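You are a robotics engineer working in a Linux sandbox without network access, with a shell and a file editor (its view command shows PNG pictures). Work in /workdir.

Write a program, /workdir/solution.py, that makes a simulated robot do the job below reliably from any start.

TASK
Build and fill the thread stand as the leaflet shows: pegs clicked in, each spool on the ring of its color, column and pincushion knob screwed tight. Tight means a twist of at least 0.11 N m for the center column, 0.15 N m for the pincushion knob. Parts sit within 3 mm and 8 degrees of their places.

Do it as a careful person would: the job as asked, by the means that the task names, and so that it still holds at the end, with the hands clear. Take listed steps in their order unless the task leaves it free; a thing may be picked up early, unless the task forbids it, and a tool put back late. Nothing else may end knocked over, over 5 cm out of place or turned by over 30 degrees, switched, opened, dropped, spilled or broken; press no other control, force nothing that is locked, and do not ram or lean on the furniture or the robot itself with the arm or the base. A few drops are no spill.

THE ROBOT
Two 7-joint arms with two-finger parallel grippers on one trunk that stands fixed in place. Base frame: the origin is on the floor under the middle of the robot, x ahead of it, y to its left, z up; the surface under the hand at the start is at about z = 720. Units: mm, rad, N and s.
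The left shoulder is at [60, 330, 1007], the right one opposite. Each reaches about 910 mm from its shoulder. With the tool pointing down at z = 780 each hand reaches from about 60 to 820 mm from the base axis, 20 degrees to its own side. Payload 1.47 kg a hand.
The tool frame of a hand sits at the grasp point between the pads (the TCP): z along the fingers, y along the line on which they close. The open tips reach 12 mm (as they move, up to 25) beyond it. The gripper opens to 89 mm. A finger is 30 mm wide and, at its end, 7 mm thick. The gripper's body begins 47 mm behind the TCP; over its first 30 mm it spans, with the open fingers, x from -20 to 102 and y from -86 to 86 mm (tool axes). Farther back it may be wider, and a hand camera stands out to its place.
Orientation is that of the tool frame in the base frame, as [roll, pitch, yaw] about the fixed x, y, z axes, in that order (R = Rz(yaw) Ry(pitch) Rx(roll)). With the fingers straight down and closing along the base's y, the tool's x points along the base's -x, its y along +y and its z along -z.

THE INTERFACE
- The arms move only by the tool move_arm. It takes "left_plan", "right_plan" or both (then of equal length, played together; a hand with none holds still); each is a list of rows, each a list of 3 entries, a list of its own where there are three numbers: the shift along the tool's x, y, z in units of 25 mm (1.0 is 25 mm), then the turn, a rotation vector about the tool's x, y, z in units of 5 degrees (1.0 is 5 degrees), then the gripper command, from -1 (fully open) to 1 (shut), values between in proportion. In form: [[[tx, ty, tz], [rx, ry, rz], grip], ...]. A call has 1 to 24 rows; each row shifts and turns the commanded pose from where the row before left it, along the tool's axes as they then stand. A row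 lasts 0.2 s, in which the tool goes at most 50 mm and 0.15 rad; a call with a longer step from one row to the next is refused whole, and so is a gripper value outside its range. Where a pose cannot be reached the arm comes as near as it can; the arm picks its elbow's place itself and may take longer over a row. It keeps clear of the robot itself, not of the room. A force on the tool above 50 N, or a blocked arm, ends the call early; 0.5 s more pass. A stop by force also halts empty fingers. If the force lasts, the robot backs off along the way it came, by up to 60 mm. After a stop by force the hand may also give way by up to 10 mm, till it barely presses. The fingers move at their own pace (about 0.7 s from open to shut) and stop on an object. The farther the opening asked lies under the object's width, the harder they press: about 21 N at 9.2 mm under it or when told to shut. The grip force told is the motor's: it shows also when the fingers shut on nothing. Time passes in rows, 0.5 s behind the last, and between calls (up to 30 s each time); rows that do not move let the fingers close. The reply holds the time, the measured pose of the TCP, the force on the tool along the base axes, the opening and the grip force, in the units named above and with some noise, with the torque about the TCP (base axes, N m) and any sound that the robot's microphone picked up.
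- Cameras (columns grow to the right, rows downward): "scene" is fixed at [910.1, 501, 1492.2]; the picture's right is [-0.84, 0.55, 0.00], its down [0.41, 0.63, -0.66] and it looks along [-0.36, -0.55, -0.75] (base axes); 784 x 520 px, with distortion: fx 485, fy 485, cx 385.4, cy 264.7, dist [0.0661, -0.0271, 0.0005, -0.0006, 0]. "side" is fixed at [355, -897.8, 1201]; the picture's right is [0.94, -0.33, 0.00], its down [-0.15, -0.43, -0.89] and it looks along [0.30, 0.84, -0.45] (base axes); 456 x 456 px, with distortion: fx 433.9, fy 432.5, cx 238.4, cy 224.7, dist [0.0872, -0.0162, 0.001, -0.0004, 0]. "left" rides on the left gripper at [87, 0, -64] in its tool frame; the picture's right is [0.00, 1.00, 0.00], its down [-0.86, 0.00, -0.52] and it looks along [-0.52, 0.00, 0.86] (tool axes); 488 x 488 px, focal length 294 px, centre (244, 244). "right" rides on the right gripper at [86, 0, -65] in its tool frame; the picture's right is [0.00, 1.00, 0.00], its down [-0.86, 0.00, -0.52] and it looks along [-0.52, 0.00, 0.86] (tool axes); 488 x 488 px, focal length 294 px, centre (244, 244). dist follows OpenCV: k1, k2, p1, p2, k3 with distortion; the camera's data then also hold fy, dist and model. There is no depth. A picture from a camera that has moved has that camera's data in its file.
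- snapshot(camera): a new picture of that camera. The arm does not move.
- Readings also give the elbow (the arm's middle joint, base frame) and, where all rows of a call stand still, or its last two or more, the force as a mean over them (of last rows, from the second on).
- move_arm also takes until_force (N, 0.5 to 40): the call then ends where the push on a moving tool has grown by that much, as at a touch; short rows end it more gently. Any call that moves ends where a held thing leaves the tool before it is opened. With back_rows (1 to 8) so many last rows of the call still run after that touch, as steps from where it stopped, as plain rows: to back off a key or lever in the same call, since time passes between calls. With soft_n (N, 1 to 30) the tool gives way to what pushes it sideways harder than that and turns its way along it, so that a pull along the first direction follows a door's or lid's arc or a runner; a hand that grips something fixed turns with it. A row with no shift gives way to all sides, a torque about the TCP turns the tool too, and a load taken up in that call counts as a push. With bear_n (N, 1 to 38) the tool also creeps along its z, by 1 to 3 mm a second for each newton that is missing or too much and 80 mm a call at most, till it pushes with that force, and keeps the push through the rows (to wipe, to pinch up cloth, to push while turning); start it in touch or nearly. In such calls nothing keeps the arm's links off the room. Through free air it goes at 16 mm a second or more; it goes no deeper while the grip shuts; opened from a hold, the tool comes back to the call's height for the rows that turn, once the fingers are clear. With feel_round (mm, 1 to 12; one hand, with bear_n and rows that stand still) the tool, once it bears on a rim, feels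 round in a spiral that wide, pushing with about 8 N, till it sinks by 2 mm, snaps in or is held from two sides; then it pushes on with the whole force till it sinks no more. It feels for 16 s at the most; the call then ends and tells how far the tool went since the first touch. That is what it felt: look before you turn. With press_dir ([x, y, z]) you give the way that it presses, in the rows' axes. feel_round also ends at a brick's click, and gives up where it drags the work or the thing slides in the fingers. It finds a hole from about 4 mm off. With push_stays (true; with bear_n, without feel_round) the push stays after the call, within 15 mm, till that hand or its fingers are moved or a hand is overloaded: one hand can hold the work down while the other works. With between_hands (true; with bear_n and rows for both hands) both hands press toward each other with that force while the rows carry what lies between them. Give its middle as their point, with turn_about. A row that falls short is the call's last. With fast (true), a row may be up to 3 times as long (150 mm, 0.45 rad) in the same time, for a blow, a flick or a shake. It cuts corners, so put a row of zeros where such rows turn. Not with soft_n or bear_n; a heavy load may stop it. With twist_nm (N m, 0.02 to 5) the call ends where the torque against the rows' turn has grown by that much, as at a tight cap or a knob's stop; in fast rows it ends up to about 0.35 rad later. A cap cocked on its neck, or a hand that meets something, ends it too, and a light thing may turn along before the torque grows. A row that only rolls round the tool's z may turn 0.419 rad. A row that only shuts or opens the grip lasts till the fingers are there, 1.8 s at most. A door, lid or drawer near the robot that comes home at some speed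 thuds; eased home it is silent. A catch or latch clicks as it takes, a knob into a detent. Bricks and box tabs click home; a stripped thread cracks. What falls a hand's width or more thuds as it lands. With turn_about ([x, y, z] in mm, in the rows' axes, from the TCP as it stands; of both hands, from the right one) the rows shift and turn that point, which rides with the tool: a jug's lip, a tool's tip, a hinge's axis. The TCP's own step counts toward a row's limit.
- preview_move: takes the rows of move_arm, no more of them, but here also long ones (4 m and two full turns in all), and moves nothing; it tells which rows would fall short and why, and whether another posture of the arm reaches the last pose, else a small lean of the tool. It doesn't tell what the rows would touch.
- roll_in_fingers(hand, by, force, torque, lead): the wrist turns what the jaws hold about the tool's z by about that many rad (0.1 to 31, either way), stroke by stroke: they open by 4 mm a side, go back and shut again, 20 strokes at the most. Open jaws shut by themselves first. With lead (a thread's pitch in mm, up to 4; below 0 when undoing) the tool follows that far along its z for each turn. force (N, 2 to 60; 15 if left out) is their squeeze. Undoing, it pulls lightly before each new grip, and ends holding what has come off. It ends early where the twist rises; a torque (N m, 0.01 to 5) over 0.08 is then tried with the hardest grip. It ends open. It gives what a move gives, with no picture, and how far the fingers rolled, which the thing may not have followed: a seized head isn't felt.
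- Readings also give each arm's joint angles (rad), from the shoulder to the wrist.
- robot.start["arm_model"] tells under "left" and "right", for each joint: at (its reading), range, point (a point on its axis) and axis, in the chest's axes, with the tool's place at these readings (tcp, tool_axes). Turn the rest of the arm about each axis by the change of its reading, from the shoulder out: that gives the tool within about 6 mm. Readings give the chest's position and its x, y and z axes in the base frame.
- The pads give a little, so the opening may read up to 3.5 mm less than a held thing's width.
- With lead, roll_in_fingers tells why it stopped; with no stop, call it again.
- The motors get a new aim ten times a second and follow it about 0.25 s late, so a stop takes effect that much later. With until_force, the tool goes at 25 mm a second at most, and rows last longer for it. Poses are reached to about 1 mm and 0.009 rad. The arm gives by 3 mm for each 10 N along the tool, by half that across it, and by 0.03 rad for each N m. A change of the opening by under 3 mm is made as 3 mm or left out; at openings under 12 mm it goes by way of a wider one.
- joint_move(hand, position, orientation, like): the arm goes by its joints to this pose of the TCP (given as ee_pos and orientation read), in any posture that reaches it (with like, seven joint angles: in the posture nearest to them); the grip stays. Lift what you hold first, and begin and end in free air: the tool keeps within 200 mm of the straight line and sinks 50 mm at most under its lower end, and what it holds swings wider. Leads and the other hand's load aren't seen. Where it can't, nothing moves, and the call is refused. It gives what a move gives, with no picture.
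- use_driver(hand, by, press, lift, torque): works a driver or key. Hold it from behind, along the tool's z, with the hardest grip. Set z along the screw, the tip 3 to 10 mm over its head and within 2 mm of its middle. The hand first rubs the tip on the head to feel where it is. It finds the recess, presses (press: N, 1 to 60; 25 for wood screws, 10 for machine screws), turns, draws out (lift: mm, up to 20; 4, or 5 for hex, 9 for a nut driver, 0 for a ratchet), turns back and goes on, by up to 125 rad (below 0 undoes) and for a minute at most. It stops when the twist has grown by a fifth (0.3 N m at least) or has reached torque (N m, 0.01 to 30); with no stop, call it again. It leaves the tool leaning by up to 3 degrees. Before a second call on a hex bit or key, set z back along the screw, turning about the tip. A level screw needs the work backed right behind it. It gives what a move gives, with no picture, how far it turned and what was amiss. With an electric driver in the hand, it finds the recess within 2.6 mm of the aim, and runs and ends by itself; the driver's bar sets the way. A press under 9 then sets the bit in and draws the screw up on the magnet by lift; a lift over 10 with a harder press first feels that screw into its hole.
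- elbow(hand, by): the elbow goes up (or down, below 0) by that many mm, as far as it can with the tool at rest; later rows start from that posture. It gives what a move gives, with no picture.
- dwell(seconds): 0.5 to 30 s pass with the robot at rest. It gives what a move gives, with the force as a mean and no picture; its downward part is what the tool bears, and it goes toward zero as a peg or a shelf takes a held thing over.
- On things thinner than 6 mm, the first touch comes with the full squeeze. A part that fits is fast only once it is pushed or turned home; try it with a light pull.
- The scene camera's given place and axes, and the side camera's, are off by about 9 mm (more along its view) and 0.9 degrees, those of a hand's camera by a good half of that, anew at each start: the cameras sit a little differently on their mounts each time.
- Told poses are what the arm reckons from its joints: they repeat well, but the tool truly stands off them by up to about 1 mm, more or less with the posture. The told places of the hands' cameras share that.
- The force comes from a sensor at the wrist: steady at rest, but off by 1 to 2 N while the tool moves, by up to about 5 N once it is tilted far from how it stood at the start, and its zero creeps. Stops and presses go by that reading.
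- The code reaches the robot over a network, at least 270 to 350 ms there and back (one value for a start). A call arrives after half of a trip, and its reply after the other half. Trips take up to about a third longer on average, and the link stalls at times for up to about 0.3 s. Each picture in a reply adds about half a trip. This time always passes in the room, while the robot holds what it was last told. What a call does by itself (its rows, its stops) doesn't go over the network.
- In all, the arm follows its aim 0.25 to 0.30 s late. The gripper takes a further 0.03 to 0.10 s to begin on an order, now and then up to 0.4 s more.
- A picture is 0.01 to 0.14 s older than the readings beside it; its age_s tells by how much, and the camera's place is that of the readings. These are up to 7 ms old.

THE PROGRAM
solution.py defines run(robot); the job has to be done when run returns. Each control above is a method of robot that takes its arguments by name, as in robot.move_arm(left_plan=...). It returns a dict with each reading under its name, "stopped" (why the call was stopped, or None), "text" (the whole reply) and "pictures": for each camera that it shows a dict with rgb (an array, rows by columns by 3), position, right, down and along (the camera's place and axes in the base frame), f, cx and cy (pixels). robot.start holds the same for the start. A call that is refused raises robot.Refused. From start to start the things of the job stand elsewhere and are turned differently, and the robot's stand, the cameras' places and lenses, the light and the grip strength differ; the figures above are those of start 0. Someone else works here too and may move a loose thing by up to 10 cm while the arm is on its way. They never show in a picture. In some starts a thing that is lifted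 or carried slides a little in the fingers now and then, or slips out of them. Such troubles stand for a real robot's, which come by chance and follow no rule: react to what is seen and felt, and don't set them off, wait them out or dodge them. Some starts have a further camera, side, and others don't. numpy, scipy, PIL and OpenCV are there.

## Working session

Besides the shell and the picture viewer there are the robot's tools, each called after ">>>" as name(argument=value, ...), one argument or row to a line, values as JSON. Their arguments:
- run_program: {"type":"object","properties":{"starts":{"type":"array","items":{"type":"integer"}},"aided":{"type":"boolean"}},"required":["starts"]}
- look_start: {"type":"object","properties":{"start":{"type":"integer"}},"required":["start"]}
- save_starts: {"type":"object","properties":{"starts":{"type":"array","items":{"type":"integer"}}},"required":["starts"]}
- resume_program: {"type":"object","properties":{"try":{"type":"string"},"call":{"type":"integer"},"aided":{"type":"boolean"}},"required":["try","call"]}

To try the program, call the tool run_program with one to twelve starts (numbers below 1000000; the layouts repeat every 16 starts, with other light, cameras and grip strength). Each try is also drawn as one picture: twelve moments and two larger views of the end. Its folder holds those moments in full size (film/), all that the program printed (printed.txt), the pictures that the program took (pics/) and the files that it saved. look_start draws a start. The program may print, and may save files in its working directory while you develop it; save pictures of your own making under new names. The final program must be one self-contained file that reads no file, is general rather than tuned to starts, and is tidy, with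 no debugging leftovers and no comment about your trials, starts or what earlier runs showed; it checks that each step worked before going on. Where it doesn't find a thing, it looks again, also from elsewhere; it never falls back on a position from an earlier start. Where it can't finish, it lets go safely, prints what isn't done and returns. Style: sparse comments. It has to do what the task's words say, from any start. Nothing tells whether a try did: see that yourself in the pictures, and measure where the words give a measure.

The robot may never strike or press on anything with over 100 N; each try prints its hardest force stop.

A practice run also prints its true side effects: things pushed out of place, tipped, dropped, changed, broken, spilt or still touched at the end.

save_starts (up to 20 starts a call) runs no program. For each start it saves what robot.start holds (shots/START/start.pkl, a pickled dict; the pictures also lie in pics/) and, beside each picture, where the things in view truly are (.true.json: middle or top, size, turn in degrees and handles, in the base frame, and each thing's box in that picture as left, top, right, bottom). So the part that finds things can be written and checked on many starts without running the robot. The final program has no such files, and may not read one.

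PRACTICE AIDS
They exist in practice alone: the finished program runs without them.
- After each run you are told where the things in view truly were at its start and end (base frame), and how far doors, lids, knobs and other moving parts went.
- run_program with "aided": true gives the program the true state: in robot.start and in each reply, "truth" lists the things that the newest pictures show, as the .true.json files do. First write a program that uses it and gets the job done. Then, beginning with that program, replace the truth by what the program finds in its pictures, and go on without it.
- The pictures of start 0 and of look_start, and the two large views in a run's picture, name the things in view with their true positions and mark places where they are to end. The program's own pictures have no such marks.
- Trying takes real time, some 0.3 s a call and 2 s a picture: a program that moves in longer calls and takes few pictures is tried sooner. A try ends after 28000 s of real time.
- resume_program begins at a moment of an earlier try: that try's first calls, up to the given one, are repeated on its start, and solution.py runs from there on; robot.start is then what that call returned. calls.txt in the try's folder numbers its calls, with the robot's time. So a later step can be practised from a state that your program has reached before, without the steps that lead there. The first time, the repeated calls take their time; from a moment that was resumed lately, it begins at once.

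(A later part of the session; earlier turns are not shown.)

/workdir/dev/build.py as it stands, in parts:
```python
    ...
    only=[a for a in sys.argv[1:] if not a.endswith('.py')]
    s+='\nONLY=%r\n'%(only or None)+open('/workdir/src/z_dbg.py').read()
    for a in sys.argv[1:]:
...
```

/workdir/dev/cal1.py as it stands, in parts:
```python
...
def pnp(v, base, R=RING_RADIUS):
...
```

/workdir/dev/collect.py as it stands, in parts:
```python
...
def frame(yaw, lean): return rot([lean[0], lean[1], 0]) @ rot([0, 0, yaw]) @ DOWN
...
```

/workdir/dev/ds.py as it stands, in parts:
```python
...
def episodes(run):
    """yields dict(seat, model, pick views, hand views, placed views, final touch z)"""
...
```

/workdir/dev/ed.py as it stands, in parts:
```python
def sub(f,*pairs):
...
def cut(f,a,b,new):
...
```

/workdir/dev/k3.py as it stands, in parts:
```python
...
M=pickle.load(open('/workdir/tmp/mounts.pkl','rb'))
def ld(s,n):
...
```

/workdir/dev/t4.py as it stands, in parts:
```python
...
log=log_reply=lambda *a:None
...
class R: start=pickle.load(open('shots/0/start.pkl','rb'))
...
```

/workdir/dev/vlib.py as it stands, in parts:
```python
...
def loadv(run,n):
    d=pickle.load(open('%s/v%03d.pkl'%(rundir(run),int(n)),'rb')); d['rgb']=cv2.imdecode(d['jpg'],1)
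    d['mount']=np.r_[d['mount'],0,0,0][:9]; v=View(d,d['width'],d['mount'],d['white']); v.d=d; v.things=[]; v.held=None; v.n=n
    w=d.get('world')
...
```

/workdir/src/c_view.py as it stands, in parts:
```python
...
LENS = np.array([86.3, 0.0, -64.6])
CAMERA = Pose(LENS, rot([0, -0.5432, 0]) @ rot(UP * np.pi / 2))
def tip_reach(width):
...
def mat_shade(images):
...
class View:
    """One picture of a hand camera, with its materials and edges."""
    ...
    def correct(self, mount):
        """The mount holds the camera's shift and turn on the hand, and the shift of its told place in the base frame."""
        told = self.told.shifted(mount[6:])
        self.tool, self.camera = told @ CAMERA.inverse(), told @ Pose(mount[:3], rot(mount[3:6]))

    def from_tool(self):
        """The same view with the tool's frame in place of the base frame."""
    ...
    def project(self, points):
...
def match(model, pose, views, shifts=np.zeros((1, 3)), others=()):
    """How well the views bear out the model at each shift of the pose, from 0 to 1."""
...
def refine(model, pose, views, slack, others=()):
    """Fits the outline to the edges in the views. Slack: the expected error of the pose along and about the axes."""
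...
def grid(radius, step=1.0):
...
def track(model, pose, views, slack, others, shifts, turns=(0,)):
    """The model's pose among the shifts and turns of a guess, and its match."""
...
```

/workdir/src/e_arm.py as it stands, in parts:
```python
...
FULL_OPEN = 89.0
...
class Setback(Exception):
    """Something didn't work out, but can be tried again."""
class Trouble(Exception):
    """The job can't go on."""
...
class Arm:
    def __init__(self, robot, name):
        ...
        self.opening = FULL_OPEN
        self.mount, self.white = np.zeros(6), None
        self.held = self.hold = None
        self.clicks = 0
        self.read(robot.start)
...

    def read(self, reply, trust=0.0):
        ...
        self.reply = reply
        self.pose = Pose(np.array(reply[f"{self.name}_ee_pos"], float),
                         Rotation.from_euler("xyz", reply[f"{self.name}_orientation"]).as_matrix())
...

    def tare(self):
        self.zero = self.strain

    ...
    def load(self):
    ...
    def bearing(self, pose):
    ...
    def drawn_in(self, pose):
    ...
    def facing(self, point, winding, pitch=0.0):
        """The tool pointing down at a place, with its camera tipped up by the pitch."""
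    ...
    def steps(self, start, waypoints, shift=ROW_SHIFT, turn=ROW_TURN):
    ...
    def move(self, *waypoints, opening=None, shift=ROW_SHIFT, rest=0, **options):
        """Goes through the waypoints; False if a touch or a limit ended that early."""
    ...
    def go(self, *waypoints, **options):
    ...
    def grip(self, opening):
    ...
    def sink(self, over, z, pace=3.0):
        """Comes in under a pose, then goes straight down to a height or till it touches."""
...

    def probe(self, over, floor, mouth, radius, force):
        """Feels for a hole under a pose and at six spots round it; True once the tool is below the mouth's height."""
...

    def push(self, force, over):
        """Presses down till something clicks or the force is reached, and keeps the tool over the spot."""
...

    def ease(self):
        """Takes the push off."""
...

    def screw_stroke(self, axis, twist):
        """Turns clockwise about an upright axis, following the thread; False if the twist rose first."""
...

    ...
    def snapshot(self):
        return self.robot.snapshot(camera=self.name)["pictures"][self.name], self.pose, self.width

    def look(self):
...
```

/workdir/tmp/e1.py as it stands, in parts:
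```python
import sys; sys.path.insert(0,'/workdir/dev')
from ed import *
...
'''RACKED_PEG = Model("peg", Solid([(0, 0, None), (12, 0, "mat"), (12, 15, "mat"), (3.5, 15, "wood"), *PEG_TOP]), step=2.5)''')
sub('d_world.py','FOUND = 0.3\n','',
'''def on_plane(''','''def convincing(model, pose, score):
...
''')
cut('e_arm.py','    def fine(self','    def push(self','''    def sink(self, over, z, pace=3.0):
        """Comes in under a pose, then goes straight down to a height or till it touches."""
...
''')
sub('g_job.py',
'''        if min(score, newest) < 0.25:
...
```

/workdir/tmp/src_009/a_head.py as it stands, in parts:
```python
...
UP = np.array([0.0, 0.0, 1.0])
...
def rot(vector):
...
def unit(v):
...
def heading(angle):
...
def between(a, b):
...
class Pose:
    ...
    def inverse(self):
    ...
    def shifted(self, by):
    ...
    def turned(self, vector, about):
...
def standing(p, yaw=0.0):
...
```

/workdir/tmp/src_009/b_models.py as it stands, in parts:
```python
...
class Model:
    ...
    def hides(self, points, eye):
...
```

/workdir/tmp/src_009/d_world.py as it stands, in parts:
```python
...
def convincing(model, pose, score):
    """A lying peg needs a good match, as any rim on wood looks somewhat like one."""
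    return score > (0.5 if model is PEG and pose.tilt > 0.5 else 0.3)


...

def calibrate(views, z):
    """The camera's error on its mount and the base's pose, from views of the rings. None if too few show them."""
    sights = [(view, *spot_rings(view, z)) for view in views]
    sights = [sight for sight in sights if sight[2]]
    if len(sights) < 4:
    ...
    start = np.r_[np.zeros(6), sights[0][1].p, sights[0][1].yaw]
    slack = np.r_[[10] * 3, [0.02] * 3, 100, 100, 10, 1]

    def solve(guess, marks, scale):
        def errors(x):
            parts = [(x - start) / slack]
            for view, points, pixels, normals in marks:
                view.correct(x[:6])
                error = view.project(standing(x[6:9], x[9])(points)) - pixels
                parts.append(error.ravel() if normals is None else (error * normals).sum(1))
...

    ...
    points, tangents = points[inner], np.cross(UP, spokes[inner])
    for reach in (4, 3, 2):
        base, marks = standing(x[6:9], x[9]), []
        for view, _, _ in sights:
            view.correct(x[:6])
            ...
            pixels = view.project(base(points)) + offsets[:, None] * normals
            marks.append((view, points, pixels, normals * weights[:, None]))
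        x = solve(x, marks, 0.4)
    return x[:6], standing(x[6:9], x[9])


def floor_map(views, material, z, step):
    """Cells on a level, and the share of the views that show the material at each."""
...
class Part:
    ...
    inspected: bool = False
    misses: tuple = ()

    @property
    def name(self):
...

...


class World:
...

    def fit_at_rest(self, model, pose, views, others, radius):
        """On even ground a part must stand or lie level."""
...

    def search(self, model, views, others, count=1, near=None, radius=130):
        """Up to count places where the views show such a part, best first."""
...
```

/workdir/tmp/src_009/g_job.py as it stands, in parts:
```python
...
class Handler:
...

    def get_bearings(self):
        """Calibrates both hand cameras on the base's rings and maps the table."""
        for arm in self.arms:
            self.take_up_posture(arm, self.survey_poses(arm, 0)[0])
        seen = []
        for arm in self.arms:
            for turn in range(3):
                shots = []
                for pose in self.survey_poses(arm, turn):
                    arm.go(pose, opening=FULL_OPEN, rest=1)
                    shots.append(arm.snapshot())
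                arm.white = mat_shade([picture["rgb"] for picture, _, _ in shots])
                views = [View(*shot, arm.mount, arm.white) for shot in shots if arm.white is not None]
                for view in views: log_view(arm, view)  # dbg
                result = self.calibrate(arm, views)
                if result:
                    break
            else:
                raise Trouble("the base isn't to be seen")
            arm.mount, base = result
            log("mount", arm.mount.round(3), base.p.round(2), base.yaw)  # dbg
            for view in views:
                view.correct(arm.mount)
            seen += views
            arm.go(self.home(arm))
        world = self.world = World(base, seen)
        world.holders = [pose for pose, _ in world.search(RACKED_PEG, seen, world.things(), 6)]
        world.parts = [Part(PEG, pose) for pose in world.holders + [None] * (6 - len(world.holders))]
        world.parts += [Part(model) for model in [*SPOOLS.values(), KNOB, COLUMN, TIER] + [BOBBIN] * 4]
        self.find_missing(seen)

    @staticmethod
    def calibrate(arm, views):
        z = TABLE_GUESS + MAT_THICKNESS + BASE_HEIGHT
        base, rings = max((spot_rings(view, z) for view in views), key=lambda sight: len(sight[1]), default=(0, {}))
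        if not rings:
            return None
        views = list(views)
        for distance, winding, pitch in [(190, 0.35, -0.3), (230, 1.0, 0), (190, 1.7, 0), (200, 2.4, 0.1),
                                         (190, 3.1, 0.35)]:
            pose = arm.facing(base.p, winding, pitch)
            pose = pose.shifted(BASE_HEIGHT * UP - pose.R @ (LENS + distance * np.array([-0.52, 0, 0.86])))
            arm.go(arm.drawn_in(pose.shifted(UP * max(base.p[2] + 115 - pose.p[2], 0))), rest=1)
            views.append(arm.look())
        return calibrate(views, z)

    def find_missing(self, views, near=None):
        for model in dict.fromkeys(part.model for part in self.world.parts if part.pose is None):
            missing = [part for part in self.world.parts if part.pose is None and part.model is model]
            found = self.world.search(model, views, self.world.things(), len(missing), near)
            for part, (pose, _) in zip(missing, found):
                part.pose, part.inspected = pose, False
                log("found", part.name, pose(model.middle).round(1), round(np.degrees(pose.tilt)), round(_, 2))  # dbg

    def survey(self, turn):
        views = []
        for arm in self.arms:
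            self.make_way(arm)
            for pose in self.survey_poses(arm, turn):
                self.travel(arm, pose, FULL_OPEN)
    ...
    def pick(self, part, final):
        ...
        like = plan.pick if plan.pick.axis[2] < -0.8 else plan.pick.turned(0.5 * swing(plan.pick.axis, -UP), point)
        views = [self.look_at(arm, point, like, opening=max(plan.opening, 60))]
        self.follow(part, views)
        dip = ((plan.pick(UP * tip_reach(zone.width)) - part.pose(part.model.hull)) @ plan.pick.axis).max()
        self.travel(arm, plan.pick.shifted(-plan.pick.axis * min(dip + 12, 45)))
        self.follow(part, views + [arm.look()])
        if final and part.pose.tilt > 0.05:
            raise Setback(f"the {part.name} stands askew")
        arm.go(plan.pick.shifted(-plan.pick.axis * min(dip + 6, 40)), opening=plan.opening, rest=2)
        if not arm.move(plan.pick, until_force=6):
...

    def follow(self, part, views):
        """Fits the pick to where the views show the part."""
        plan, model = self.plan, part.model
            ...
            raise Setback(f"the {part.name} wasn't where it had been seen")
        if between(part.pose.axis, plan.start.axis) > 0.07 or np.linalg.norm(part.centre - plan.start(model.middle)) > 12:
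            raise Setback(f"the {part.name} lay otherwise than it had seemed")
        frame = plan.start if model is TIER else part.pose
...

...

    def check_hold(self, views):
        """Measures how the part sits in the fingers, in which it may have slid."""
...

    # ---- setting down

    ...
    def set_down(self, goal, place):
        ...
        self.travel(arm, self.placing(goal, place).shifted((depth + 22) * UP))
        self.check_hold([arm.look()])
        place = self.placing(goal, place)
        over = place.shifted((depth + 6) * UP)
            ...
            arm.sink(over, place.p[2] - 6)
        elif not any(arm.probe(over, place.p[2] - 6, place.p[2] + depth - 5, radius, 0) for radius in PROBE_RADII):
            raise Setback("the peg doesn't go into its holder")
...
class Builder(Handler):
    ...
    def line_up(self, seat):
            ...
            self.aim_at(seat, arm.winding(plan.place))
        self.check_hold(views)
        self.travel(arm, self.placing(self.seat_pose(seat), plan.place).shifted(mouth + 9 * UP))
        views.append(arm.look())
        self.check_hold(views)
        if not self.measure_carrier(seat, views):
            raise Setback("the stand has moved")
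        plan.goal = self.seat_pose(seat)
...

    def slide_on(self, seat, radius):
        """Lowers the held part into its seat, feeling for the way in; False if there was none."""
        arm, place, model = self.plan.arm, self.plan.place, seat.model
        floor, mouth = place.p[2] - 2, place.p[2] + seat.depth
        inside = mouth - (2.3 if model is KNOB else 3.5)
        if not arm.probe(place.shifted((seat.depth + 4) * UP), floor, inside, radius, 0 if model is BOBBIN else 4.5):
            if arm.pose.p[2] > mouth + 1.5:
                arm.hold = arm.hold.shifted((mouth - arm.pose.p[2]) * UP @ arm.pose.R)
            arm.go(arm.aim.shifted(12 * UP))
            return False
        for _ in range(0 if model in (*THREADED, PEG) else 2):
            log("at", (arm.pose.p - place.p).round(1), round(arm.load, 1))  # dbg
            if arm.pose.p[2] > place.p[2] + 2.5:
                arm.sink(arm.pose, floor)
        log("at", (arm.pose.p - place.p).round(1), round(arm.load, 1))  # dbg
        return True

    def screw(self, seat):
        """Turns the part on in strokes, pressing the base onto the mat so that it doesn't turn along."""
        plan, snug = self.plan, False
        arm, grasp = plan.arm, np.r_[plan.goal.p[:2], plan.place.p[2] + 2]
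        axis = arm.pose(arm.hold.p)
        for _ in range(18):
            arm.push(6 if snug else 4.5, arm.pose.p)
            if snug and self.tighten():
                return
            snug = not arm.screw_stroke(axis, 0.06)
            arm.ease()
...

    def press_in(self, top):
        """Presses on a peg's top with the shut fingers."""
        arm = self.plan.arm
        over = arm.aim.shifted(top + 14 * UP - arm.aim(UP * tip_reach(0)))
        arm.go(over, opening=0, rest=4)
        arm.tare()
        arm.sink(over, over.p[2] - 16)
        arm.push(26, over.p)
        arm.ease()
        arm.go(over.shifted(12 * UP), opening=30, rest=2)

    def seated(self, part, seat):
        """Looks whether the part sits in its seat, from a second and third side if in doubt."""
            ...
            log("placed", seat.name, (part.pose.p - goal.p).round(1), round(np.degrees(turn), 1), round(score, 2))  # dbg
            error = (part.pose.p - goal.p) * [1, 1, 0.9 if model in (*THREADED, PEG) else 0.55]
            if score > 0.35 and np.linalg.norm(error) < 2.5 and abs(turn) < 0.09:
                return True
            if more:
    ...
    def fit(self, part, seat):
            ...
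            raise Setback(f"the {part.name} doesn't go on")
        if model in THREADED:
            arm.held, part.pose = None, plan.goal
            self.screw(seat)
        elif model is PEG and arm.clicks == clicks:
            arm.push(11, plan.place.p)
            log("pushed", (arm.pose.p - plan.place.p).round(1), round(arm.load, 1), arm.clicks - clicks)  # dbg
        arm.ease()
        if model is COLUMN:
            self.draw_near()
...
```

```bash
cd /workdir; grep -h "placed" runs/00[89]*/log.txt | cut -c14- | sed 's/\[ */[/; s/  */ /g' | awk '{k=$2" "$3; if($2=="bobbin")k="bobbin "($3=="tier"?"tier":""); if($3=="spool")k="spool"; if($2=="peg")k="peg"; n=split($0,a,/[][]/); split(a[2],b," "); s[k]=s[k]" "b[3]"/"$NF} END{for(k in s)print k":"s[k]"\n"}'; cat dev/ed.py; cat dev/t14.py | head -60
```

```text
bobbin : 2.8/0.77 2.8/0.77 2.8/0.77 2.2/0.78 1./0.72 1.3/0.81 1.3/0.72 2.6/0.77 2.6/0.77 2.6/0.77 1.2/0.82 0.8/0.71 2./0.8 1.1/0.58 1.9/0.81 2./0.66 1.5/0.72 0.9/0.71 1.3/0.63 1.4/0.64 0.3/0.75 -0.4/0.67 1.3/0.64 1.3/0.67 3./0.77 1.6/0.58

bobbin tier: 0.7/0.74 0.8/0.71 1./0.71 0.2/0.73 0.7/0.77 0.4/0.74 0.4/0.75

pincushion knob: 0.7/0.69 -1.1/0.13 -1.2/0.12 -2.9/0.14 0.8/0.69 2./0.67

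spool: -2.1/0.58 -1.6/0.59 -1.4/0.59 -0.6/0.6 -0.1/0.58 -1.8/0.65 -1.7/0.64 -1.4/0.58 12.9/0.11 5./0.14 -1.6/0.15 15.2/0.13 3.7/0.14 3.3/0.12 14.9/0.11 4.1/0.14 1.9/0.13 11.6/0.12 1.8/0.13 1.8/0.14 -2.6/0.61 -1.6/0.71 -3.2/0.67 -1.3/0.65 -2.7/0.69 21.1/0.13 13.6/0.14 14.1/0.11 -1.1/0.5 -3.1/0.68 11.6/0.14 10.9/0.14 10.5/0.14 10.6/0.14 8.3/0.14 6.9/0.14 11.1/0.14 9.5/0.14 9./0.14 11.8/0.14 12.5/0.14 8.7/0.15 11.4/0.13 11.1/0.14 11.4/0.14 4.9/0.12 5.9/0.11 23.7/0.08 -2.2/0.58 -1.3/0.66 -1.4/0.54 -0.9/0.65 -0.3/0.6 -0.9/0.78 -1.6/0.54 -1.6/0.62 -1.3/0.58 -0.3/0.59 -0.9/0.62 -1.8/0.67 -2.1/0.51 -0./0.68 -0.2/0.63 -1.4/0.61 -0.8/0.68 -0.4/0.75

center column: -0.3/0.61 -0.5/0.59 -0.5/0.41 -0.2/0.67 -1.6/0.68 -2.3/0.64 -2.1/0.66 -0.6/0.63 -2.2/0.71 -0.1/0.73

peg: -0.6/0.08 -1.6/0.13 -0.7/0.1 0.9/0.65 -1.7/0.53

def sub(f,*pairs):
    f='/workdir/src/'+f; s=open(f).read()
    for a,b in zip(pairs[::2],pairs[1::2]):
        assert s.count(a)==1,(f,a,s.count(a))
        s=s.replace(a,b)
    open(f,'w').write(s)
def cut(f,a,b,new):
    f='/workdir/src/'+f; s=open(f).read(); assert s.count(a)==1,(a,s.count(a)); i=s.index(a); j=s.index(b,i+1) if b else len(s)
    open(f,'w').write(s[:i]+new+s[j:])
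from t4 import *
import t4; t4.dev_peek=lambda *a:None
class Mock:
    start=R.start; Refused=KeyError
    def __init__(s,pose,floor): s.cmd=pose; s.floor=floor; s.turn=0; s.w=24; s.calls=0; s.rows=0
    def move_arm(s,right_plan=None,until_force=None,twist_nm=None):
        stop=None; s.calls+=1
        assert 1<=len(right_plan)<=24
        for sh,tu,g in right_plan:
            s.rows+=1; r=np.radians(np.array(tu)*5); assert np.linalg.norm(r)<(0.419 if np.abs(sh).max()<1e-6 and np.abs(r[:2]).max()<1e-6 else 0.15),(sh,r)
            s.cmd=s.cmd@Pose(np.array(sh)*25,rot(r)); s.w=max((1-g)/2*89,24)
            if s.w<=24: s.turn+=r[2]
            if until_force and s.cmd.p[2]<s.floor(s.cmd.p): s.cmd.p[2]=s.floor(s.cmd.p); stop='touch'; break
            if twist_nm and s.turn>25: stop='twist'; break
        p=s.cmd.p.copy(); f=max(s.floor(p)-p[2],0)*(s.w<=24); p[2]+=f
        a=job.arms[0]; q7=a.winding(s.cmd)-3
        return {'right_ee_pos':p,'right_orientation':Rotation.from_matrix(s.cmd.R).as_euler('xyz'),'right_gripper_width':s.w,'right_joint angles':[0]*6+[q7],'right_ft_force':[0,0,f/0.9],'right_wrist_torque':[0,0,max(s.turn-25,0)*0.45*(s.w<=24)],'stopped':stop,'text':''}
job,V=setup(4); seat=leaflet_steps()[0]; arm=job.arms[0]; col=[p for p in job.world.parts if p.model is COLUMN][0]
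col.pose=standing([520,-100,726]); col.inspected=True
job.arms=[arm]; job.choose([col],job.seat_pose(seat),seat.depth); plan=job.plan
arm.held=col; arm.hold=plan.pick.inverse()@col.pose; job.aim_at(seat,3-1.7); print(arm.winding(plan.place))
z=plan.place.p[2]; hole=plan.place.p[:2]+[1.2,-0.6]
m=Mock(plan.place.shifted(21*UP),lambda p:z+(4.3-min(m.turn,26)/6.28 if np.linalg.norm(p[:2]-hole)<0.9 or m.turn>0.1 else 12)); arm.robot=m; arm.opening=0
arm.read(m.move_arm([[[0,0,0],[0,0,0],1]]))
t4.log=print
print(job.slide_on(seat,1.3),m.calls); job.screw(seat); print(m.turn,m.calls,m.rows,arm.pose.p-plan.place.p); arm.ease(); job.draw_near(); job.press_in(arm.pose.p-30*UP)
```

```bash
cd /workdir/dev; python3 - <<'EOF'
import sys; sys.path.insert(0,'/workdir/dev')
from ed import *
sub('c_view.py',
'''        """The mount holds the camera's shift and turn on the hand, and the shift of its told place in the base frame."""
        told = self.told.shifted(mount[6:])
        self.tool, self.camera = told @ CAMERA.inverse(), told @ Pose(mount[:3], rot(mount[3:6]))
''','''        self.tool, self.camera = self.told @ CAMERA.inverse(), self.told @ Pose(mount[:3], rot(mount[3:]))
''')
sub('d_world.py',
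'''    """A lying peg needs a good match, as any rim on wood looks somewhat like one."""
    return score > (0.5 if model is PEG and pose.tilt > 0.5 else 0.3)
''','''    """A spool or a lying peg needs a good match, as a ring or a rim on wood looks somewhat like one."""
    return score > (0.5 if model is PEG and pose.tilt > 0.5 else 0.45 if model.kind == "spool" else 0.3)
''',
'''def calibrate(views, z):
    """The camera's error on its mount and the base's pose, from views of the rings. None if too few show them."""
    sights = [(view, *spot_rings(view, z)) for view in views]
''','''def calibrate(views, z, z_slack):
    """The camera's error on its mount and the base's pose, from views of the rings. None if they don't agree."""
    sights = [(view, *spot_rings(view, z + BASE_HEIGHT)) for view in views]
''',
'''[0.02] * 3, 100, 100, 10, 1]''','''[0.02] * 3, 100, 100, z_slack, 1]''',
'''            parts = [(x - start) / slack]
''','''            parts = [np.tile((x - start) / slack / 10, 100)]
''',
'''        base, marks = standing(x[6:9], x[9]), []
''','''        base, marks, misfits = standing(x[6:9], x[9]), [], []
''',
'''            marks.append((view, points, pixels, normals * weights[:, None]))
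        x = solve(x, marks, 0.4)
    return x[:6], standing(x[6:9], x[9])
''','''            marks.append((view, points, pixels, normals * weights[:, None]))
            misfits.append(np.median(np.abs(offsets) + 2 * (weights < 0.3)))
        x = solve(x, marks, 0.4)
    log("misfits", np.round(misfits, 2))  # dbg
    return (x[:6], standing(x[6:9], x[9])) if max(misfits[-4:]) < 1 else None
''',
'''    misses: tuple = ()
''','''    misses: tuple = ()
    views: tuple = ()
''')
cut('d_world.py','    def fit_at_rest','    def search','''    def fit_at_rest(self, model, guess, views, others, radius):
        """On even ground a part stands or lies level, unless it clearly leans on something."""
        pose, score = track(model, guess, views, [8, 8, 4, 0.2, 0.2, 0.3], others, grid(radius))
        fits = []
        for near in (pose, guess.shifted(pose(model.middle) - guess(model.middle)))[:1 + (model is KNOB)]:
            rest = min(rest_tilts(model), key=lambda tilt: abs(tilt - near.tilt))
            flat = near.turned(unit(np.cross(UP, near.axis)) * (rest - near.tilt), near(model.middle))
            level = self.level_under(model, flat)
            if level is not None:
                flat = flat.shifted(UP * (level - flat(model.hull)[:, 2].min()))
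                fits.append(track(model, flat, views, [8, 8, 0.3, 0.003, 0.003, 0.3], others, grid(3)))
        return max(fits + [(pose, score * (0.8 if fits else 1))], key=lambda hit: hit[1])

''')
sub('e_arm.py',
'''        self.mount, self.white = np.zeros(6), None
''','''        self.mount, self.white = np.zeros(6), None
        self.offset, self.lens_offset, self.lens_gaps = np.zeros(3), np.zeros(3), []
''',
'''Pose(np.array(reply[f"{self.name}_ee_pos"], float),''','''Pose(reply[f"{self.name}_ee_pos"] + self.offset,''',
'''    def tare(self):
''','''    def align(self, shift):
        """Shifts the camera's told places, and the readings of the TCP into agreement with them."""
        self.lens_offset, self.offset = shift, shift + np.mean(self.lens_gaps, 0)
        self.pose, self.aim = self.pose.shifted(self.offset), self.aim.shifted(self.offset)

    def tare(self):
''')
cut('e_arm.py','    def probe(','    def push(','''    def feel(self, over, z, force):
        """The height at which the tool is held up under a pose."""
        self.go(over, rest=1)
        self.tare()
        self.sink(over, z)
        self.push(force, over.p)
        height = self.pose.p[2]
        self.ease()
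        return height

    def probe(self, over, floor, mouth, drop, radius, force):
        """Feels for a hole under a pose and at six spots round it; True once the tool has dropped below the mouth."""
        self.go(over, rest=1)
        self.tare()
        for aside in [np.zeros(3)] + [radius * heading(i * np.pi / 3) for i in range(6)]:
            if aside.any():
                raised = self.aim.shifted(3.5 * UP)
                over = over.shifted(UP * (raised.p[2] - over.p[2]))
                self.go(raised, over.shifted(aside), rest=1)
            self.sink(over.shifted(aside), floor)
            if self.pose.p[2] > mouth - drop - 1:
                self.push(force, over.p + aside)
            log("probe", (self.pose.p - over.p)[:2].round(1), round(self.pose.p[2] - mouth, 1), round(self.load, 1))  # dbg
            height = self.pose.p[2]
            self.ease()
            if height < mouth - drop:
                return True
            mouth = max(height, mouth - 0.4)
        return False

''')
sub('e_arm.py','''        return self.robot.snapshot(camera=self.name)["pictures"][self.name], self.pose, self.width
''','''        picture = self.robot.snapshot(camera=self.name)["pictures"][self.name]
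        self.lens_gaps.append(picture["position"] - self.pose(LENS) + self.offset)
        return {**picture, "position": picture["position"] + self.lens_offset}, self.width
''')
cut('g_job.py','    def get_bearings','        world = self.world = World','''    def get_bearings(self):
        """Calibrates both hands on the base and maps the table."""
        for arm in self.arms:
            self.take_up_posture(arm, self.survey_poses(arm, 0)[0])
        seen, base = [], None
        for arm in self.arms:
            for turn in range(3):
                shots = []
                for pose in self.survey_poses(arm, turn):
                    arm.go(pose, opening=FULL_OPEN, rest=1)
                    shots.append(arm.snapshot())
                arm.white = mat_shade([picture["rgb"] for picture, _ in shots])
                views = [View(*shot, arm.mount, arm.white) for shot in shots if arm.white is not None]
                for view in views: log_view(arm, view)  # dbg
                result = self.calibrate(arm, views)
                if result:
                    break
            else:
                raise Trouble("the base isn't to be seen")
            arm.mount, found = result
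            shift = (base or found).p - found.p
            arm.align(shift if np.linalg.norm(shift) < 6 else shift * UP)
            base = found.shifted(arm.lens_offset)
            log("mount", arm.mount.round(4), found.p.round(2), found.yaw, arm.lens_offset.round(2), arm.offset.round(2))  # dbg
            for view in views:
                view.told = view.told.shifted(arm.lens_offset)
                view.correct(arm.mount)
            seen += views
            arm.go(self.home(arm))
''')
cut('g_job.py','    def calibrate(arm','    def find_missing','''    def calibrate(arm, views):
        """Looks at the base from several sides, then feels its height with the fingertips."""
        z = TABLE_GUESS + MAT_THICKNESS
        sights = [spot_rings(view, z + BASE_HEIGHT) for view in views]
        base, rings = max(sights, key=lambda sight: len(sight[1]), default=(None, {}))
        if not rings:
            return None
        views = list(views)
        for distance, winding, pitch in [(190, 0.35, -0.3), (230, 1.0, 0), (190, 1.7, 0), (200, 2.4, 0.1),
                                         (190, 3.1, 0.35)]:
            pose = arm.facing(base.p, winding, pitch)
            pose = pose.shifted(BASE_HEIGHT * UP - pose.R @ (LENS + distance * CAMERA.axis))
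            arm.go(arm.drawn_in(pose.shifted(UP * max(base.p[2] + 115 - pose.p[2], 0))), rest=1)
            views.append(arm.look())
        result, high = calibrate(views, z, 10), arm.aim.p[2] + 70
        if result:
            base, tip = result[1], BASE_HEIGHT + tip_reach(0)
            over = arm.facing(base.p + (tip + 9) * UP, np.pi / 2)
            over = over.shifted(-36 * heading(arm.bearing(over)))
            arm.go(over.shifted(40 * UP), opening=0)
            z = arm.feel(over, over.p[2] - 16, 4.5) - tip + np.mean(arm.lens_gaps, 0)[2]
            log("felt", round(z, 2), base.p.round(2), result[0].round(4))  # dbg
            result = calibrate(views, z, 0.01) if abs(z - base.p[2]) < 5 else None
        arm.go(arm.drawn_in(arm.aim.shifted(UP * (high - arm.aim.p[2]))), opening=FULL_OPEN)
        return result

''')
sub('g_job.py',
'''        views = [self.look_at(arm, point, like, opening=max(plan.opening, 60))]
''','''        earlier, part.views = part.views, ()
        views = [*earlier, self.look_at(arm, point, like, earlier, max(plan.opening, 60))]
''',
'''        self.follow(part, views + [arm.look()])
        if final and part.pose.tilt > 0.05:
            raise Setback(f"the {part.name} stands askew")
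''','''        self.follow(part, views + [arm.look()], final)
''',
'''    def follow(self, part, views):
''','''    def follow(self, part, views, upright=False):
''',
'''        if between(part.pose.axis, plan.start.axis) > 0.07 or np.linalg.norm(part.centre - plan.start(model.middle)) > 12:
            raise''','''        moved = np.linalg.norm(part.centre - plan.start(model.middle))
        if between(part.pose.axis, plan.start.axis) > 0.07 or moved > 12 or upright and part.pose.tilt > 0.05:
            part.views = tuple(views[-3:]) if moved < 6 else ()
            raise''')
cut('g_job.py','    def check_hold','    # ---- setting down','''    def check_hold(self, view=None):
        """Checks that the part is still held. The view shows whether it has slid, but for a peg, which it hides."""
        arm = self.plan.arm
        if not self.holding():
            raise Setback(f"the {arm.held.name} slipped out")
        if view is None or arm.held.model is PEG:
            return
        model, views = arm.held.model, [view.from_tool()]
        still = refine(model, arm.hold, views, [0.4, 0.15, 0.4, 0.003, 0.006, 0.02])
        slides = (np.arange(2, 26)[:, None, None] * (-UP @ arm.pose.R * [1, 0, 1]) + grid(1)).reshape(-1, 3)
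        slid, score = track(model, arm.hold, views, [1, 0.2, 2, 0.003, 0.06, 0.02], (), slides)
        log("in hand", (still.p - arm.hold.p).round(1), (still.axis - arm.hold.axis).round(3), match(model, still, views).round(2), "slid", (slid.p - arm.hold.p).round(1), (slid.axis - arm.hold.axis).round(2), round(score, 2))  # dbg
        far = np.linalg.norm(slid(model.middle) - still(model.middle)) > 2 or between(slid.axis, still.axis) > 0.07
        arm.hold = slid if far and score > max(match(model, still, views)[0] + 0.15, 0.5) else still

''')
sub('g_job.py',
'''        self.check_hold([arm.look()])
''','''        self.check_hold(arm.look())
''',
'''place.p[2] + depth - 5, radius, 0)''','''place.p[2] + depth, 5, radius, 0)''',
'''        self.check_hold(views)
        self.travel(arm, self.placing(self.seat_pose(seat), plan.place).shifted(mouth + 9 * UP))
        views.append(arm.look())
        self.check_hold(views)
        if not self.measure_carrier(seat, views):
''','''        self.check_hold(views[0])
        self.travel(arm, self.placing(self.seat_pose(seat), plan.place).shifted(mouth + 11 * UP))
        self.check_hold()
        if not self.measure_carrier(seat, views + [arm.look()]):
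''')
cut('g_job.py','    def slide_on','    def screw','''    def slide_on(self, seat, radius):
        """Lowers the held part into its seat, feeling for the way in; False if there was none."""
        arm, place, model = self.plan.arm, self.plan.place, seat.model
        over, floor, mouth = place.shifted((seat.depth + 5) * UP), place.p[2] - 3, place.p[2] + seat.depth
        if model is KNOB:
            # The knob drops only a little way onto the rod, so the rod's tip is felt first, beside the hole.
            tip = arm.feel(over.shifted(6 * over.R[:, 1] + 3 * UP), floor, 3)
            log("tip", round(tip - mouth, 1))  # dbg
            mouth, over = max(tip, mouth - 1), over.shifted(UP * max(tip - mouth, 0))
            arm.go(arm.aim.shifted(5 * UP))
        drop = {KNOB: 1.8, PEG: 2.5}.get(model, 3.5)
        entered = arm.probe(over, floor, mouth, drop, radius, 0 if model is BOBBIN else 4.5)
        if entered and model not in (*THREADED, PEG):
            for force in (0, 4.5, 4.5):
                if arm.pose.p[2] > place.p[2] + 2.5:
                    arm.sink(arm.pose, floor)
                    arm.push(force, arm.pose.p)
                    arm.ease()
            entered = arm.pose.p[2] < place.p[2] + seat.depth / 2
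        log("at", (arm.pose.p - place.p).round(1), round(arm.load, 1))  # dbg
        if not entered:
            if abs(mouth - arm.pose.p[2]) < 20:
                arm.hold = arm.hold.shifted((place.p[2] + seat.depth - arm.pose.p[2]) * UP @ arm.pose.R)
            arm.go(arm.aim.shifted(UP * (max(mouth - arm.pose.p[2], 0) + 12)))
        return entered

''')
cut('g_job.py','    def press_in','    def seated','''    def press_in(self, top):
        """Presses on a peg's top with the shut fingers; True if it clicks or is down already."""
        arm, clicks = self.plan.arm, self.plan.arm.clicks
        over = arm.aim.shifted(top + 16 * UP - arm.aim(UP * tip_reach(0)))
        arm.go(over, opening=0, rest=3)
        excess = arm.feel(over, over.p[2] - 20, 26) - over.p[2] + 16
        log("pressed", round(excess, 1), arm.clicks - clicks)  # dbg
        arm.go(over.shifted(12 * UP), opening=30, rest=2)
        return arm.clicks > clicks or -2.5 < excess < 1

''')
sub('g_job.py',
'''score > 0.35 and np.linalg.norm(error)''','''score > 0.3 and np.linalg.norm(error)''',
'''        if model is PEG and arm.clicks == clicks:
            self.press_in(top)
        if not (model is PEG and arm.clicks > clicks or self.seated(part, seat)):
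            raise (Trouble if model in THREADED else Setback)(f"the {part.name} isn't in its place")
''','''        if not (arm.clicks > clicks or self.press_in(top) if model is PEG else self.seated(part, seat)):
            self.look_for(part, arm, top)
            raise Setback(f"the {part.name} isn't in its place")
''')
EOF
sed -i "s/d\['mount'\]=np.r_\[d\['mount'\],0,0,0\]\[:9\]; //" vlib.py; sed -i 's/np.r_\[M\[s,int(v.d\[.hand.\]==.left.)\],0,0,0\]/M[s,int(v.d["hand"]=="left")]/' k3.py; cat t4.py; cat t12.py
```

```text
import sys; sys.path.insert(0,'dev')
from t2 import *
for f in sorted(glob.glob('/workdir/src/[e-g]_*.py')): exec(compile(open(f).read(),f,'exec'))
log=log_reply=lambda *a:None
Arm.could=lambda *a:True; Handler.make_way=lambda *a:None
class R: start=pickle.load(open('shots/0/start.pkl','rb'))
def setup(s):
    run=f'runs/005_start{s}'; j=Builder(R)
    fn=f'tmp/w{s}.pkl'; w,V,B=survey(run); j.world=w
    w.holders=[p for p,_ in w.search(RACKED_PEG,V,w.things(),6)]
    w.parts=[Part(PEG,p) for p in w.holders]+[Part(m) for m in [*SPOOLS.values(),KNOB,COLUMN,TIER]+[BOBBIN]*4]
    if os.path.exists(fn):
        for p,q in zip(w.parts,pickle.load(open(fn,'rb'))): p.pose=Pose(*q)
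    j.find_missing(V); pickle.dump([(p.pose.p,p.pose.R) for p in w.parts],open(fn,'wb')); return j,V
if __name__=='__main__':
  for s in sys.argv[1:]:
    j,V=setup(s); print('START',s,j.world.base.p.round())
    for seat in leaflet_steps():
        out=''
        for k in range(4):
            t=time.time()
            try: part,final=j.choose(j.candidates(seat),j.seat_pose(seat),seat.depth)
            except Trouble as e: out+=str(e); part=j.candidates(seat)[0]; break
            plan=j.plan; a=plan.arm; out+=' | %s p%d w%d d%.0f o%d t%d/%d %.0fs'%(a.name[0],round(np.degrees(plan.grasp.pitch)),plan.grasp.zone.width,plan.grasp.depth,plan.opening,np.degrees(between(plan.pick.axis,-UP)),np.degrees(between(plan.place.axis,-UP)),time.time()-t)
            if not final: out+=' from %s to %s'%(part.centre.round(),plan.goal.p[:2].round())
            part.pose=plan.goal
            if final: break
        part.pose=j.seat_pose(seat); part.seat=seat; seat.part=part
        if 'from' in out or 'no way' in out or ' p0 ' not in out and '-v' in os.environ.get('V',''): print(' ',seat.name,out)
from t4 import *
for s in sys.argv[1:]:
    j,V=setup(s); w=j.world; col=[p for p in w.parts if p.model is COLUMN][0]; col.pose=None; j.find_missing(V)
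    pickle.dump([(p.pose.p,p.pose.R) for p in w.parts],open(f'tmp/w{s}.pkl','wb'))
    print(s,col.pose.p.round(1),col.pose.axis.round(2)); seat=leaflet_steps()[0]; t=time.time()
    for n,(plan,final) in enumerate(j.ways(col,j.seat_pose(seat),seat.depth)):
        a=plan.arm; print('  %s p%d w%d d%.1f c%.0f o%d t%d/%d goal tilt %.1f %.0fs'%(a.name[0],round(np.degrees(plan.grasp.pitch)),plan.grasp.zone.width,plan.grasp.depth,plan.grasp.contact(),plan.opening,np.degrees(between(plan.pick.axis,-UP)),np.degrees(between(plan.place.axis,-UP)),plan.goal.tilt,time.time()-t))
        if n>1: break
```

```bash
cd /workdir/dev; python3 - <<'EOF'
import sys; sys.path.insert(0,'/workdir/dev')
from ed import *
sub('d_world.py',
'def calibrate(views, z, z_slack):','def calibrate(views, z, felt):',
'100, 100, z_slack, 1]','100, 100, 10, 1]',
'''    def solve(guess, marks, scale):
        def errors(x):
            parts = [np.tile((x - start) / slack / 10, 100)]
''','''    def base_at(x):
        return standing([*x[6:8], z if felt else x[8]], x[9])

    def solve(guess, marks, scale):
        def errors(x):
            parts = [(x - start) / slack]
''',
'view.project(standing(x[6:9], x[9])(points))','view.project(base_at(x)(points))',
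'base, marks, misfits = standing(x[6:9], x[9]), [], []','base, marks, misfits = base_at(x), [], []',
'return (x[:6], standing(x[6:9], x[9])) if','return (x[:6], base_at(x)) if',
'    for reach in (4, 3, 2):\n','    for reach in (6, 4, 3, 2):\n')
sub('g_job.py','calibrate(views, z, 10)','calibrate(views, z, felt=False)','calibrate(views, z, 0.01)','calibrate(views, z, felt=True)',
'''            error = (part.pose.p - goal.p) * [1, 1, 0.9 if model in (*THREADED, PEG) else 0.55]
            if score > 0.3 and np.linalg.norm(error) < 2.5 and abs(turn) < 0.09:
''','''            x, y, z = part.pose.p - goal.p
            if score > 0.3 and np.hypot(x, y) < 2.5 and z < (2.5 if model in THREADED else 4.5) and abs(turn) < 0.09:
''',
'''            self.look_for(part, arm, top)
            raise Setback(f"the {part.name} isn't in its place")
''','''            if model in THREADED:
                raise Trouble(f"the {seat.name} is tight, but not down")
            self.look_for(part, arm, top)
            raise Setback(f"the {part.name} isn't in its place")
''')
open('/workdir/src/z_dbg.py','a').write('''
FAULTS={}
_travel=Handler.travel
def _travel2(self,arm,goal,opening=None):
    todo=FAULTS.get(START,[])
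    f=arm.held and next((f for f in todo if f[0]==arm.held.name),None)
    if f:
        todo.remove(f)
        if f[1]=='slide': log('FAULT slide',f[2]); arm.hold=arm.hold.shifted(f[2]*UP@arm.pose.R)
        if f[1]=='drop':
            way=route(arm,Room(self.world,arm.held),arm.aim,goal,arm.width,arm.held.model,arm.hold); poses=arm.steps(arm.aim,way,15)
            stop=poses[int(f[2]*(len(poses)-1))]; n=int(f[2]*(len(poses)-1))
            arm.move(*poses[1:n+1][::3],stop); log('FAULT drop at',arm.pose.p.round()); arm.move(opening=arm.width+12,rest=3); arm.grip(0)
            raise Setback('injected drop')
    return _travel(self,arm,goal,opening)
Handler.travel=_travel2
''')
EOF
cat > t15.py <<'EOF'
from k3 import *
log=print
import k3,vlib; vlib.log=print
for s,a in ((26,0),(17,1),(28,0)):
    V=[loadv('009:%d'%s,n) for n in range(1+9*a,10+9*a)]; t=time.time()
    for felt in (False,True):
        m,b=calibrate(V,726,felt); print(s,a,(m*[1,1,1,1e3,1e3,1e3]).round(1),b.p.round(2),time.time()-t)
    print((M[s,a]*[1,1,1,1e3,1e3,1e3]).round(1))
def world(v):
    w=World.__new__(World); d=v.d['world']; w.base=standing([*d['base'][0][:2],726]); w.mat_z=726; w.table_z=720; w.mat=Pose(*d['mat'][:2]); w.mat_size=d['mat'][2]; w.leaflet=Pose(*d['leaflet'][:2]); w.leaflet_width=d['leaflet'][2]; w.holders=[]; w.parts=[]; return w
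for s in (26,23):
  for e in [e for e in episodes('009:%d'%s) if e['name']=='knob'][:4]:
    v=ld(s,e['pick'][0]); w=world(v); guess=[t for t in v.things if t[0] is KNOB][0][1]
    a=w.settle(KNOB,guess,[v]); b=w.search(KNOB,[v],[],1,guess(KNOB.middle),5)
    print(s,'guess tilt %.0f'%np.degrees(guess.tilt),[(round(np.degrees(p.tilt)),round(sc,2)) for p,sc in [a]+b], 'upright', w.fit_at_rest(KNOB,standing([*guess(22*UP)[:2],726]),[v],(),5)[1].round(2))
EOF
python3 t15.py
```

```text
misfits [0.18 0.22 0.18 0.17 0.16 0.21 1.26]Traceback (most recent call last):
  File "/workdir/dev/t15.py", line 7, in <module>
    m,b=calibrate(V,726,felt); print(s,a,(m*[1,1,1,1e3,1e3,1e3]).round(1),b.p.round(2),time.time()-t)
    ^^^
TypeError: cannot unpack non-iterable NoneType object
```

```bash
cd /workdir/dev; python3 - <<'EOF'
from cal1 import *
M=pickle.load(open('/workdir/tmp/mounts.pkl','rb'))
for run,ns,b in (('010:26',range(5,22),[645.1,-15.72,726]),('009:26',range(5,10),[645.1,-15.72,726])):
  base=standing(b,np.radians(30))
  for n in ns:
    v=loadv(run,n); v.correct(M[26,0]); p,dr,res,cnt=pnp(v,base); t=Pose(*v.d['tool'])
    print(run,n,'d',(p(16*UP)-base(16*UP)).round(2),'rot',(1000*Rotation.from_matrix(p.R@base.R.T).as_rotvec()).round(1),'res %.2f'%res,' since reply',(v.tool.p-t.p).round(1),(1000*Rotation.from_matrix(v.tool.R@t.R.T).as_rotvec()).round(1))
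EOF
sed -n 1,22p ../runs/009_start26/log.txt | cut -c1-150; ls ../runs/009_start26/pics | head -30 | tr '\n' ' '; grep -o 'age_s": [0-9.]*' ../runs/009_start26/pics/0[0-3]*right.json | cut -d/ -f5
```

```text
010:26 5 d [0.15 0.19 0.05] rot [-0.4  0.6 -2.4] res 0.07  since reply [ 0.5 -0.4  0.3] [ 0.4 -0.6  1.8]
010:26 6 d [ 0.22 -0.23  0.1 ] rot [-1.6  0.6 -3.3] res 0.07  since reply [ 0.9 -0.5 -0.4] [ 0.6 -1.   1.5]
010:26 7 d [ 0.02 -0.04  0.31] rot [-0.5  0.1 -3.1] res 0.07  since reply [ 0.6 -0.3 -0.3] [-0.2 -0.3  1.5]
010:26 8 d [0.12 0.05 0.07] rot [-0.6  0.6 -2.8] res 0.06  since reply [ 1.1 -0.6 -0.4] [ 0.4 -0.5  2.8]
010:26 9 d [-0.01  1.54 -0.45] rot [ 1.6  1.6 -0.9] res 0.06  since reply [ 0.9 -0.3 -0.7] [0.1 1.6 1.7]
010:26 10 d [-0.31 -0.32 -0.31] rot [-3.5  2.1 -4.1] res 0.06  since reply [ 0.6  0.1 -0.5] [ 1.4 -0.7  2.5]
010:26 11 d [-0.25 -0.34 -0.18] rot [-2.7 -0.8 -4.3] res 0.07  since reply [ 0.6 -0.3 -0.2] [ 0.6 -1.3  0.2]
010:26 12 d [ 0.08 -0.4  -0.08] rot [-0.7 -0.4 -3.9] res 0.06  since reply [ 0.7 -0.4 -0.4] [-0.2 -1.1 -0.5]
010:26 13 d [ 0.15 -0.52 -0.1 ] rot [ 0.   0.9 -4. ] res 0.05  since reply [ 1.  -0.7 -0.4] [-0.1  0.6 -0.3]
010:26 14 d [ 0.03 -0.29  0.08] rot [ 0.6  1.  -3.2] res 0.06  since reply [ 0.8 -0.3 -0.5] [ 0.1 -0.4 -0.6]
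010:26 15 d [ 0.23 -0.49  0.22] rot [-2.9  0.9 -3.4] res 0.06  since reply [ 0.7 -0.4 -0.5] [ 0.8 -0.1 -0.2]
010:26 16 d [ 0.11 -0.    0.33] rot [-1.4  0.7 -2.6] res 0.07  since reply [ 0.6 -0.4 -0.1] [2.  0.2 1.7]
010:26 17 d [0.34 0.38 0.2 ] rot [-0.4  0.4 -3.2] res 0.08  since reply [ 0.9  0.  -0.2] [-0.4 -0.7  1.2]
010:26 18 d [ 0.07  0.15 -0.01] rot [-1.   0.5 -3.1] res 0.07  since reply [ 0.4 -0.2 -0.3] [ 0.9 -0.8  2.8]
010:26 19 d [-0.01 -0.24  0.18] rot [-0.8  1.3 -3.5] res 0.06  since reply [ 0.6 -0.7 -0.1] [1.  0.7 3.2]
010:26 20 d [-0.11 -0.11 -0.11] rot [-1.5  1.2 -3.4] res 0.07  since reply [ 0.6 -0.4 -0.3] [ 0.7 -0.8  2.7]
010:26 21 d [-0.4  -0.03 -0.39] rot [-1.   2.1 -3.9] res 0.06  since reply [ 0.6 -0.4 -0.4] [-0.2  0.2  2.6]
009:26 5 d [ 0.15  0.18 -0.02] rot [-0.3  0.8 -2.5] res 0.07  since reply [ 0.9 -0.4  0.2] [ 1.9 -2.2  1.7]
009:26 6 d [ 0.16 -0.16  0.09] rot [-1.6  0.2 -3. ] res 0.06  since reply [ 0.7 -0.  -0.4] [-0.4  0.4  3. ]
009:26 7 d [0.28 0.11 0.17] rot [-0.2  0.3 -3.2] res 0.07  since reply [ 1.1 -0.3 -0.3] [ 0.1 -1.1  2.7]
009:26 8 d [0.02 0.08 0.07] rot [-0.1  0.5 -2.9] res 0.06  since reply [ 0.9 -0.7 -0.5] [0.5 0.3 2.9]
009:26 9 d [-0.03  1.44 -0.46] rot [ 1.4  1.5 -1.1] res 0.06  since reply [ 0.9 -0.4 -0.7] [0.1 0.  3.1]
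[   0     0]     . r [ 427.1 -178.4 1027.3] [ 0. -0. -0.] F [0. 0. 0.] T 0.0 w 88.8 0.0 q [-0.9 -2.4]
[   0     0]     . l [471.  213.  974.1] [-0. -0.  0.] F [0. 0. 0.] T 0.0 w 88.8 0.1 q [-1.1 -2.6]
[   3     2]     . r [ 470.4 -430.1  984.9] [-0.59 -0.   -0.  ] F [-0.1  0.1 -0.2] T 0.0 w 88.8 0.0 q [-0.4 -2.7]
[   6     5]     . l [469.9 430.4 984.7] [ 0.59 -0.01  0.  ] F [ 0.2 -0.3  0.1] T 0.01 w 88.8 0.1 q [-0.4 -2.7]
[   8     6]     . r [ 469.8 -430.1  985.4] [-0.59  0.    0.01] F [-0.1 -0.1 -0.3] T 0.0 w 88.8 0.0 q [-0.4 -2.7]
[  13     9]     . r [ 660.4 -398.9  984.4] [-0.46 -0.06 -0.13] F [ 0.2  0.2 -0.1] T -0.01 w 88.8 0.0 q [-0.3 -2.8]
[  17    12]     . r [ 659.4 -109.3  984.7] [ 0.   -0.   -0.15] F [ 0.4 -0.1 -0.1] T -0.01 w 88.8 0.1 q [-0.1 -2.8]
[  22    14]     . r [ 468.8 -109.9  985.4] [ 0.14 -0.   -0.  ] F [ 0.  -0.1 -0.2] T -0.01 w 88.8 0.0 q [-0.  -2.8]
[  23    14]   view 1 right
[  23    14]   view 2 right
[  23    14]   view 3 right
[  23    14]   view 4 right
[  26    17]     . r [603.  -20.4 840. ] [ 0.14  0.04 -0.29] F [ 0.2 -0.1 -0.2] T 0.0 w 88.8 0.1 q [-0.1 -2.6]
[  28    17]   view 5 right
[  31    20]     . r [615.3   1.7 875.9] [-0.5  0.  -0. ] F [-0.2  0.2 -0.1] T 0.0 w 88.8 0.0 q [-0.1 -2.1]
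[  33    20]   view 6 right
[  35    23]     . r [639.8  -3.1 841.6] [-1.2  0.   0. ] F [-0.1  0.   0.1] T -0.01 w 88.8 0.2 q [-0.2 -1.5]
[  37    23]   view 7 right
[  40    25]     . r [646.2  -8.4 850.8] [-1.9   0.09 -0.03] F [-0.1  0.  -0.1] T -0.02 w 88.8 0.0 q [-0.3 -0.9]
[  42    25]   view 8 right
[  45    28]     . r [624.1 -26.2 841.1] [-2.6   0.18 -0.3 ] F [0.5 0.2 0.2] T 0.0 w 88.8 0.0 q [-0.5 -0.4]
[  47    28]   view 9 right
000_left.json 000_left.png 000_right.json 000_right.png 000_scene.json 000_scene.png 000_side.json 000_side.png 005_right.json 005_right.png 007_right.json 007_right.png 010_right.json 010_right.png 012_right.json 012_right.png 015_right.json 015_right.png 017_right.json 017_right.png 020_right.json 020_right.png 022_right.json 022_right.png 025_right.json 025_right.png 029_left.json 029_left.png 031_left.json 031_left.png 000_right.json:age_s": 0.085
005_right.json:age_s": 0.077
007_right.json:age_s": 0.098
010_right.json:age_s": 0.083
012_right.json:age_s": 0.078
015_right.json:age_s": 0.096
017_right.json:age_s": 0.075
020_right.json:age_s": 0.099
022_right.json:age_s": 0.079
025_right.json:age_s": 0.091
```

```bash
cd /workdir/dev; sed -i 's/if max(misfits\[-4:\]) < 1 else/if max(misfits[-4:]) < 2 else/' ../src/d_world.py; python3 t15.py
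```

```text
misfits [0.18 0.22 0.18 0.17 0.16 0.21 1.26]
26 0 [-4.  -1.4  4.6  2.   8.7  9.3] [645.51 -15.37 724.86] 0.15897655487060547
misfits [0.2  0.24 0.24 0.18 0.18 0.19 1.26]
26 0 [-4.1 -0.6  3.7  2.8  8.7  9.3] [645.34 -15.52 726.  ] 0.3149068355560303
[-2.9 -0.2  3.4  4.7  1.7 11. ]
misfits [0.26 0.32 0.2  0.24 0.18 0.23 0.2 ]
17 1 [ 4.9  5.  13.5 13.8  8.3 -3.6] [644.53 -15.86 726.84] 0.13678669929504395
misfits [0.26 0.33 0.19 0.29 0.17 0.2  0.21]
17 1 [ 4.8  4.5 14.2 13.3  8.4 -3.5] [644.71 -15.93 726.  ] 0.3022644519805908
[ 5.2  4.3 14.2 11.9  6.8 -1.6]
misfits [0.14 0.18 0.13 0.15 0.16 0.13 0.11]
28 0 [-7.3 -0.5  4.9 -5.2 10.   0.7] [643.54 -15.38 726.99] 0.15083885192871094
misfits [0.14 0.18 0.15 0.21 0.15 0.15 0.16]
28 0 [-7.2 -1.2  5.7 -5.9  9.9  0.6] [643.76 -15.29 726.  ] 0.29343318939208984
[-6.9 -1.1  5.8 -5.2  8.8 -2. ]
26 guess tilt 0 [(0, np.float64(0.77)), (0, np.float64(0.79))] upright 0.77
26 guess tilt 44 [(33, np.float64(0.66)), (0, np.float64(0.86))] upright 0.86
26 guess tilt 0 [(0, np.float64(0.8)), (0, np.float64(0.8))] upright 0.8
26 guess tilt 44 [(33, np.float64(0.68)), (0, np.float64(0.86))] upright 0.86
23 guess tilt 64 [(64, np.float64(0.59)), (64, np.float64(0.61))] upright 0.35
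23 guess tilt 64 [(64, np.float64(0.71)), (64, np.float64(0.71))] upright 0.35
23 guess tilt 0 [(0, np.float64(0.85)), (0, np.float64(0.85))] upright 0.85
```

```bash
cd /workdir; cat > dev/x_f.py <<'EOF'
FAULTS={34:[('peg','drop',0.35),('yellow spool','slide',5),('bobbin','drop',0.3),('knob','slide',3)],32:[('peg','slide',5)]}
EOF
python3 dev/build.py column 'at yellow' 'yellow spool' tier 'bobbin 1' knob dev/x_f.py
```

```text
1867 lines
```

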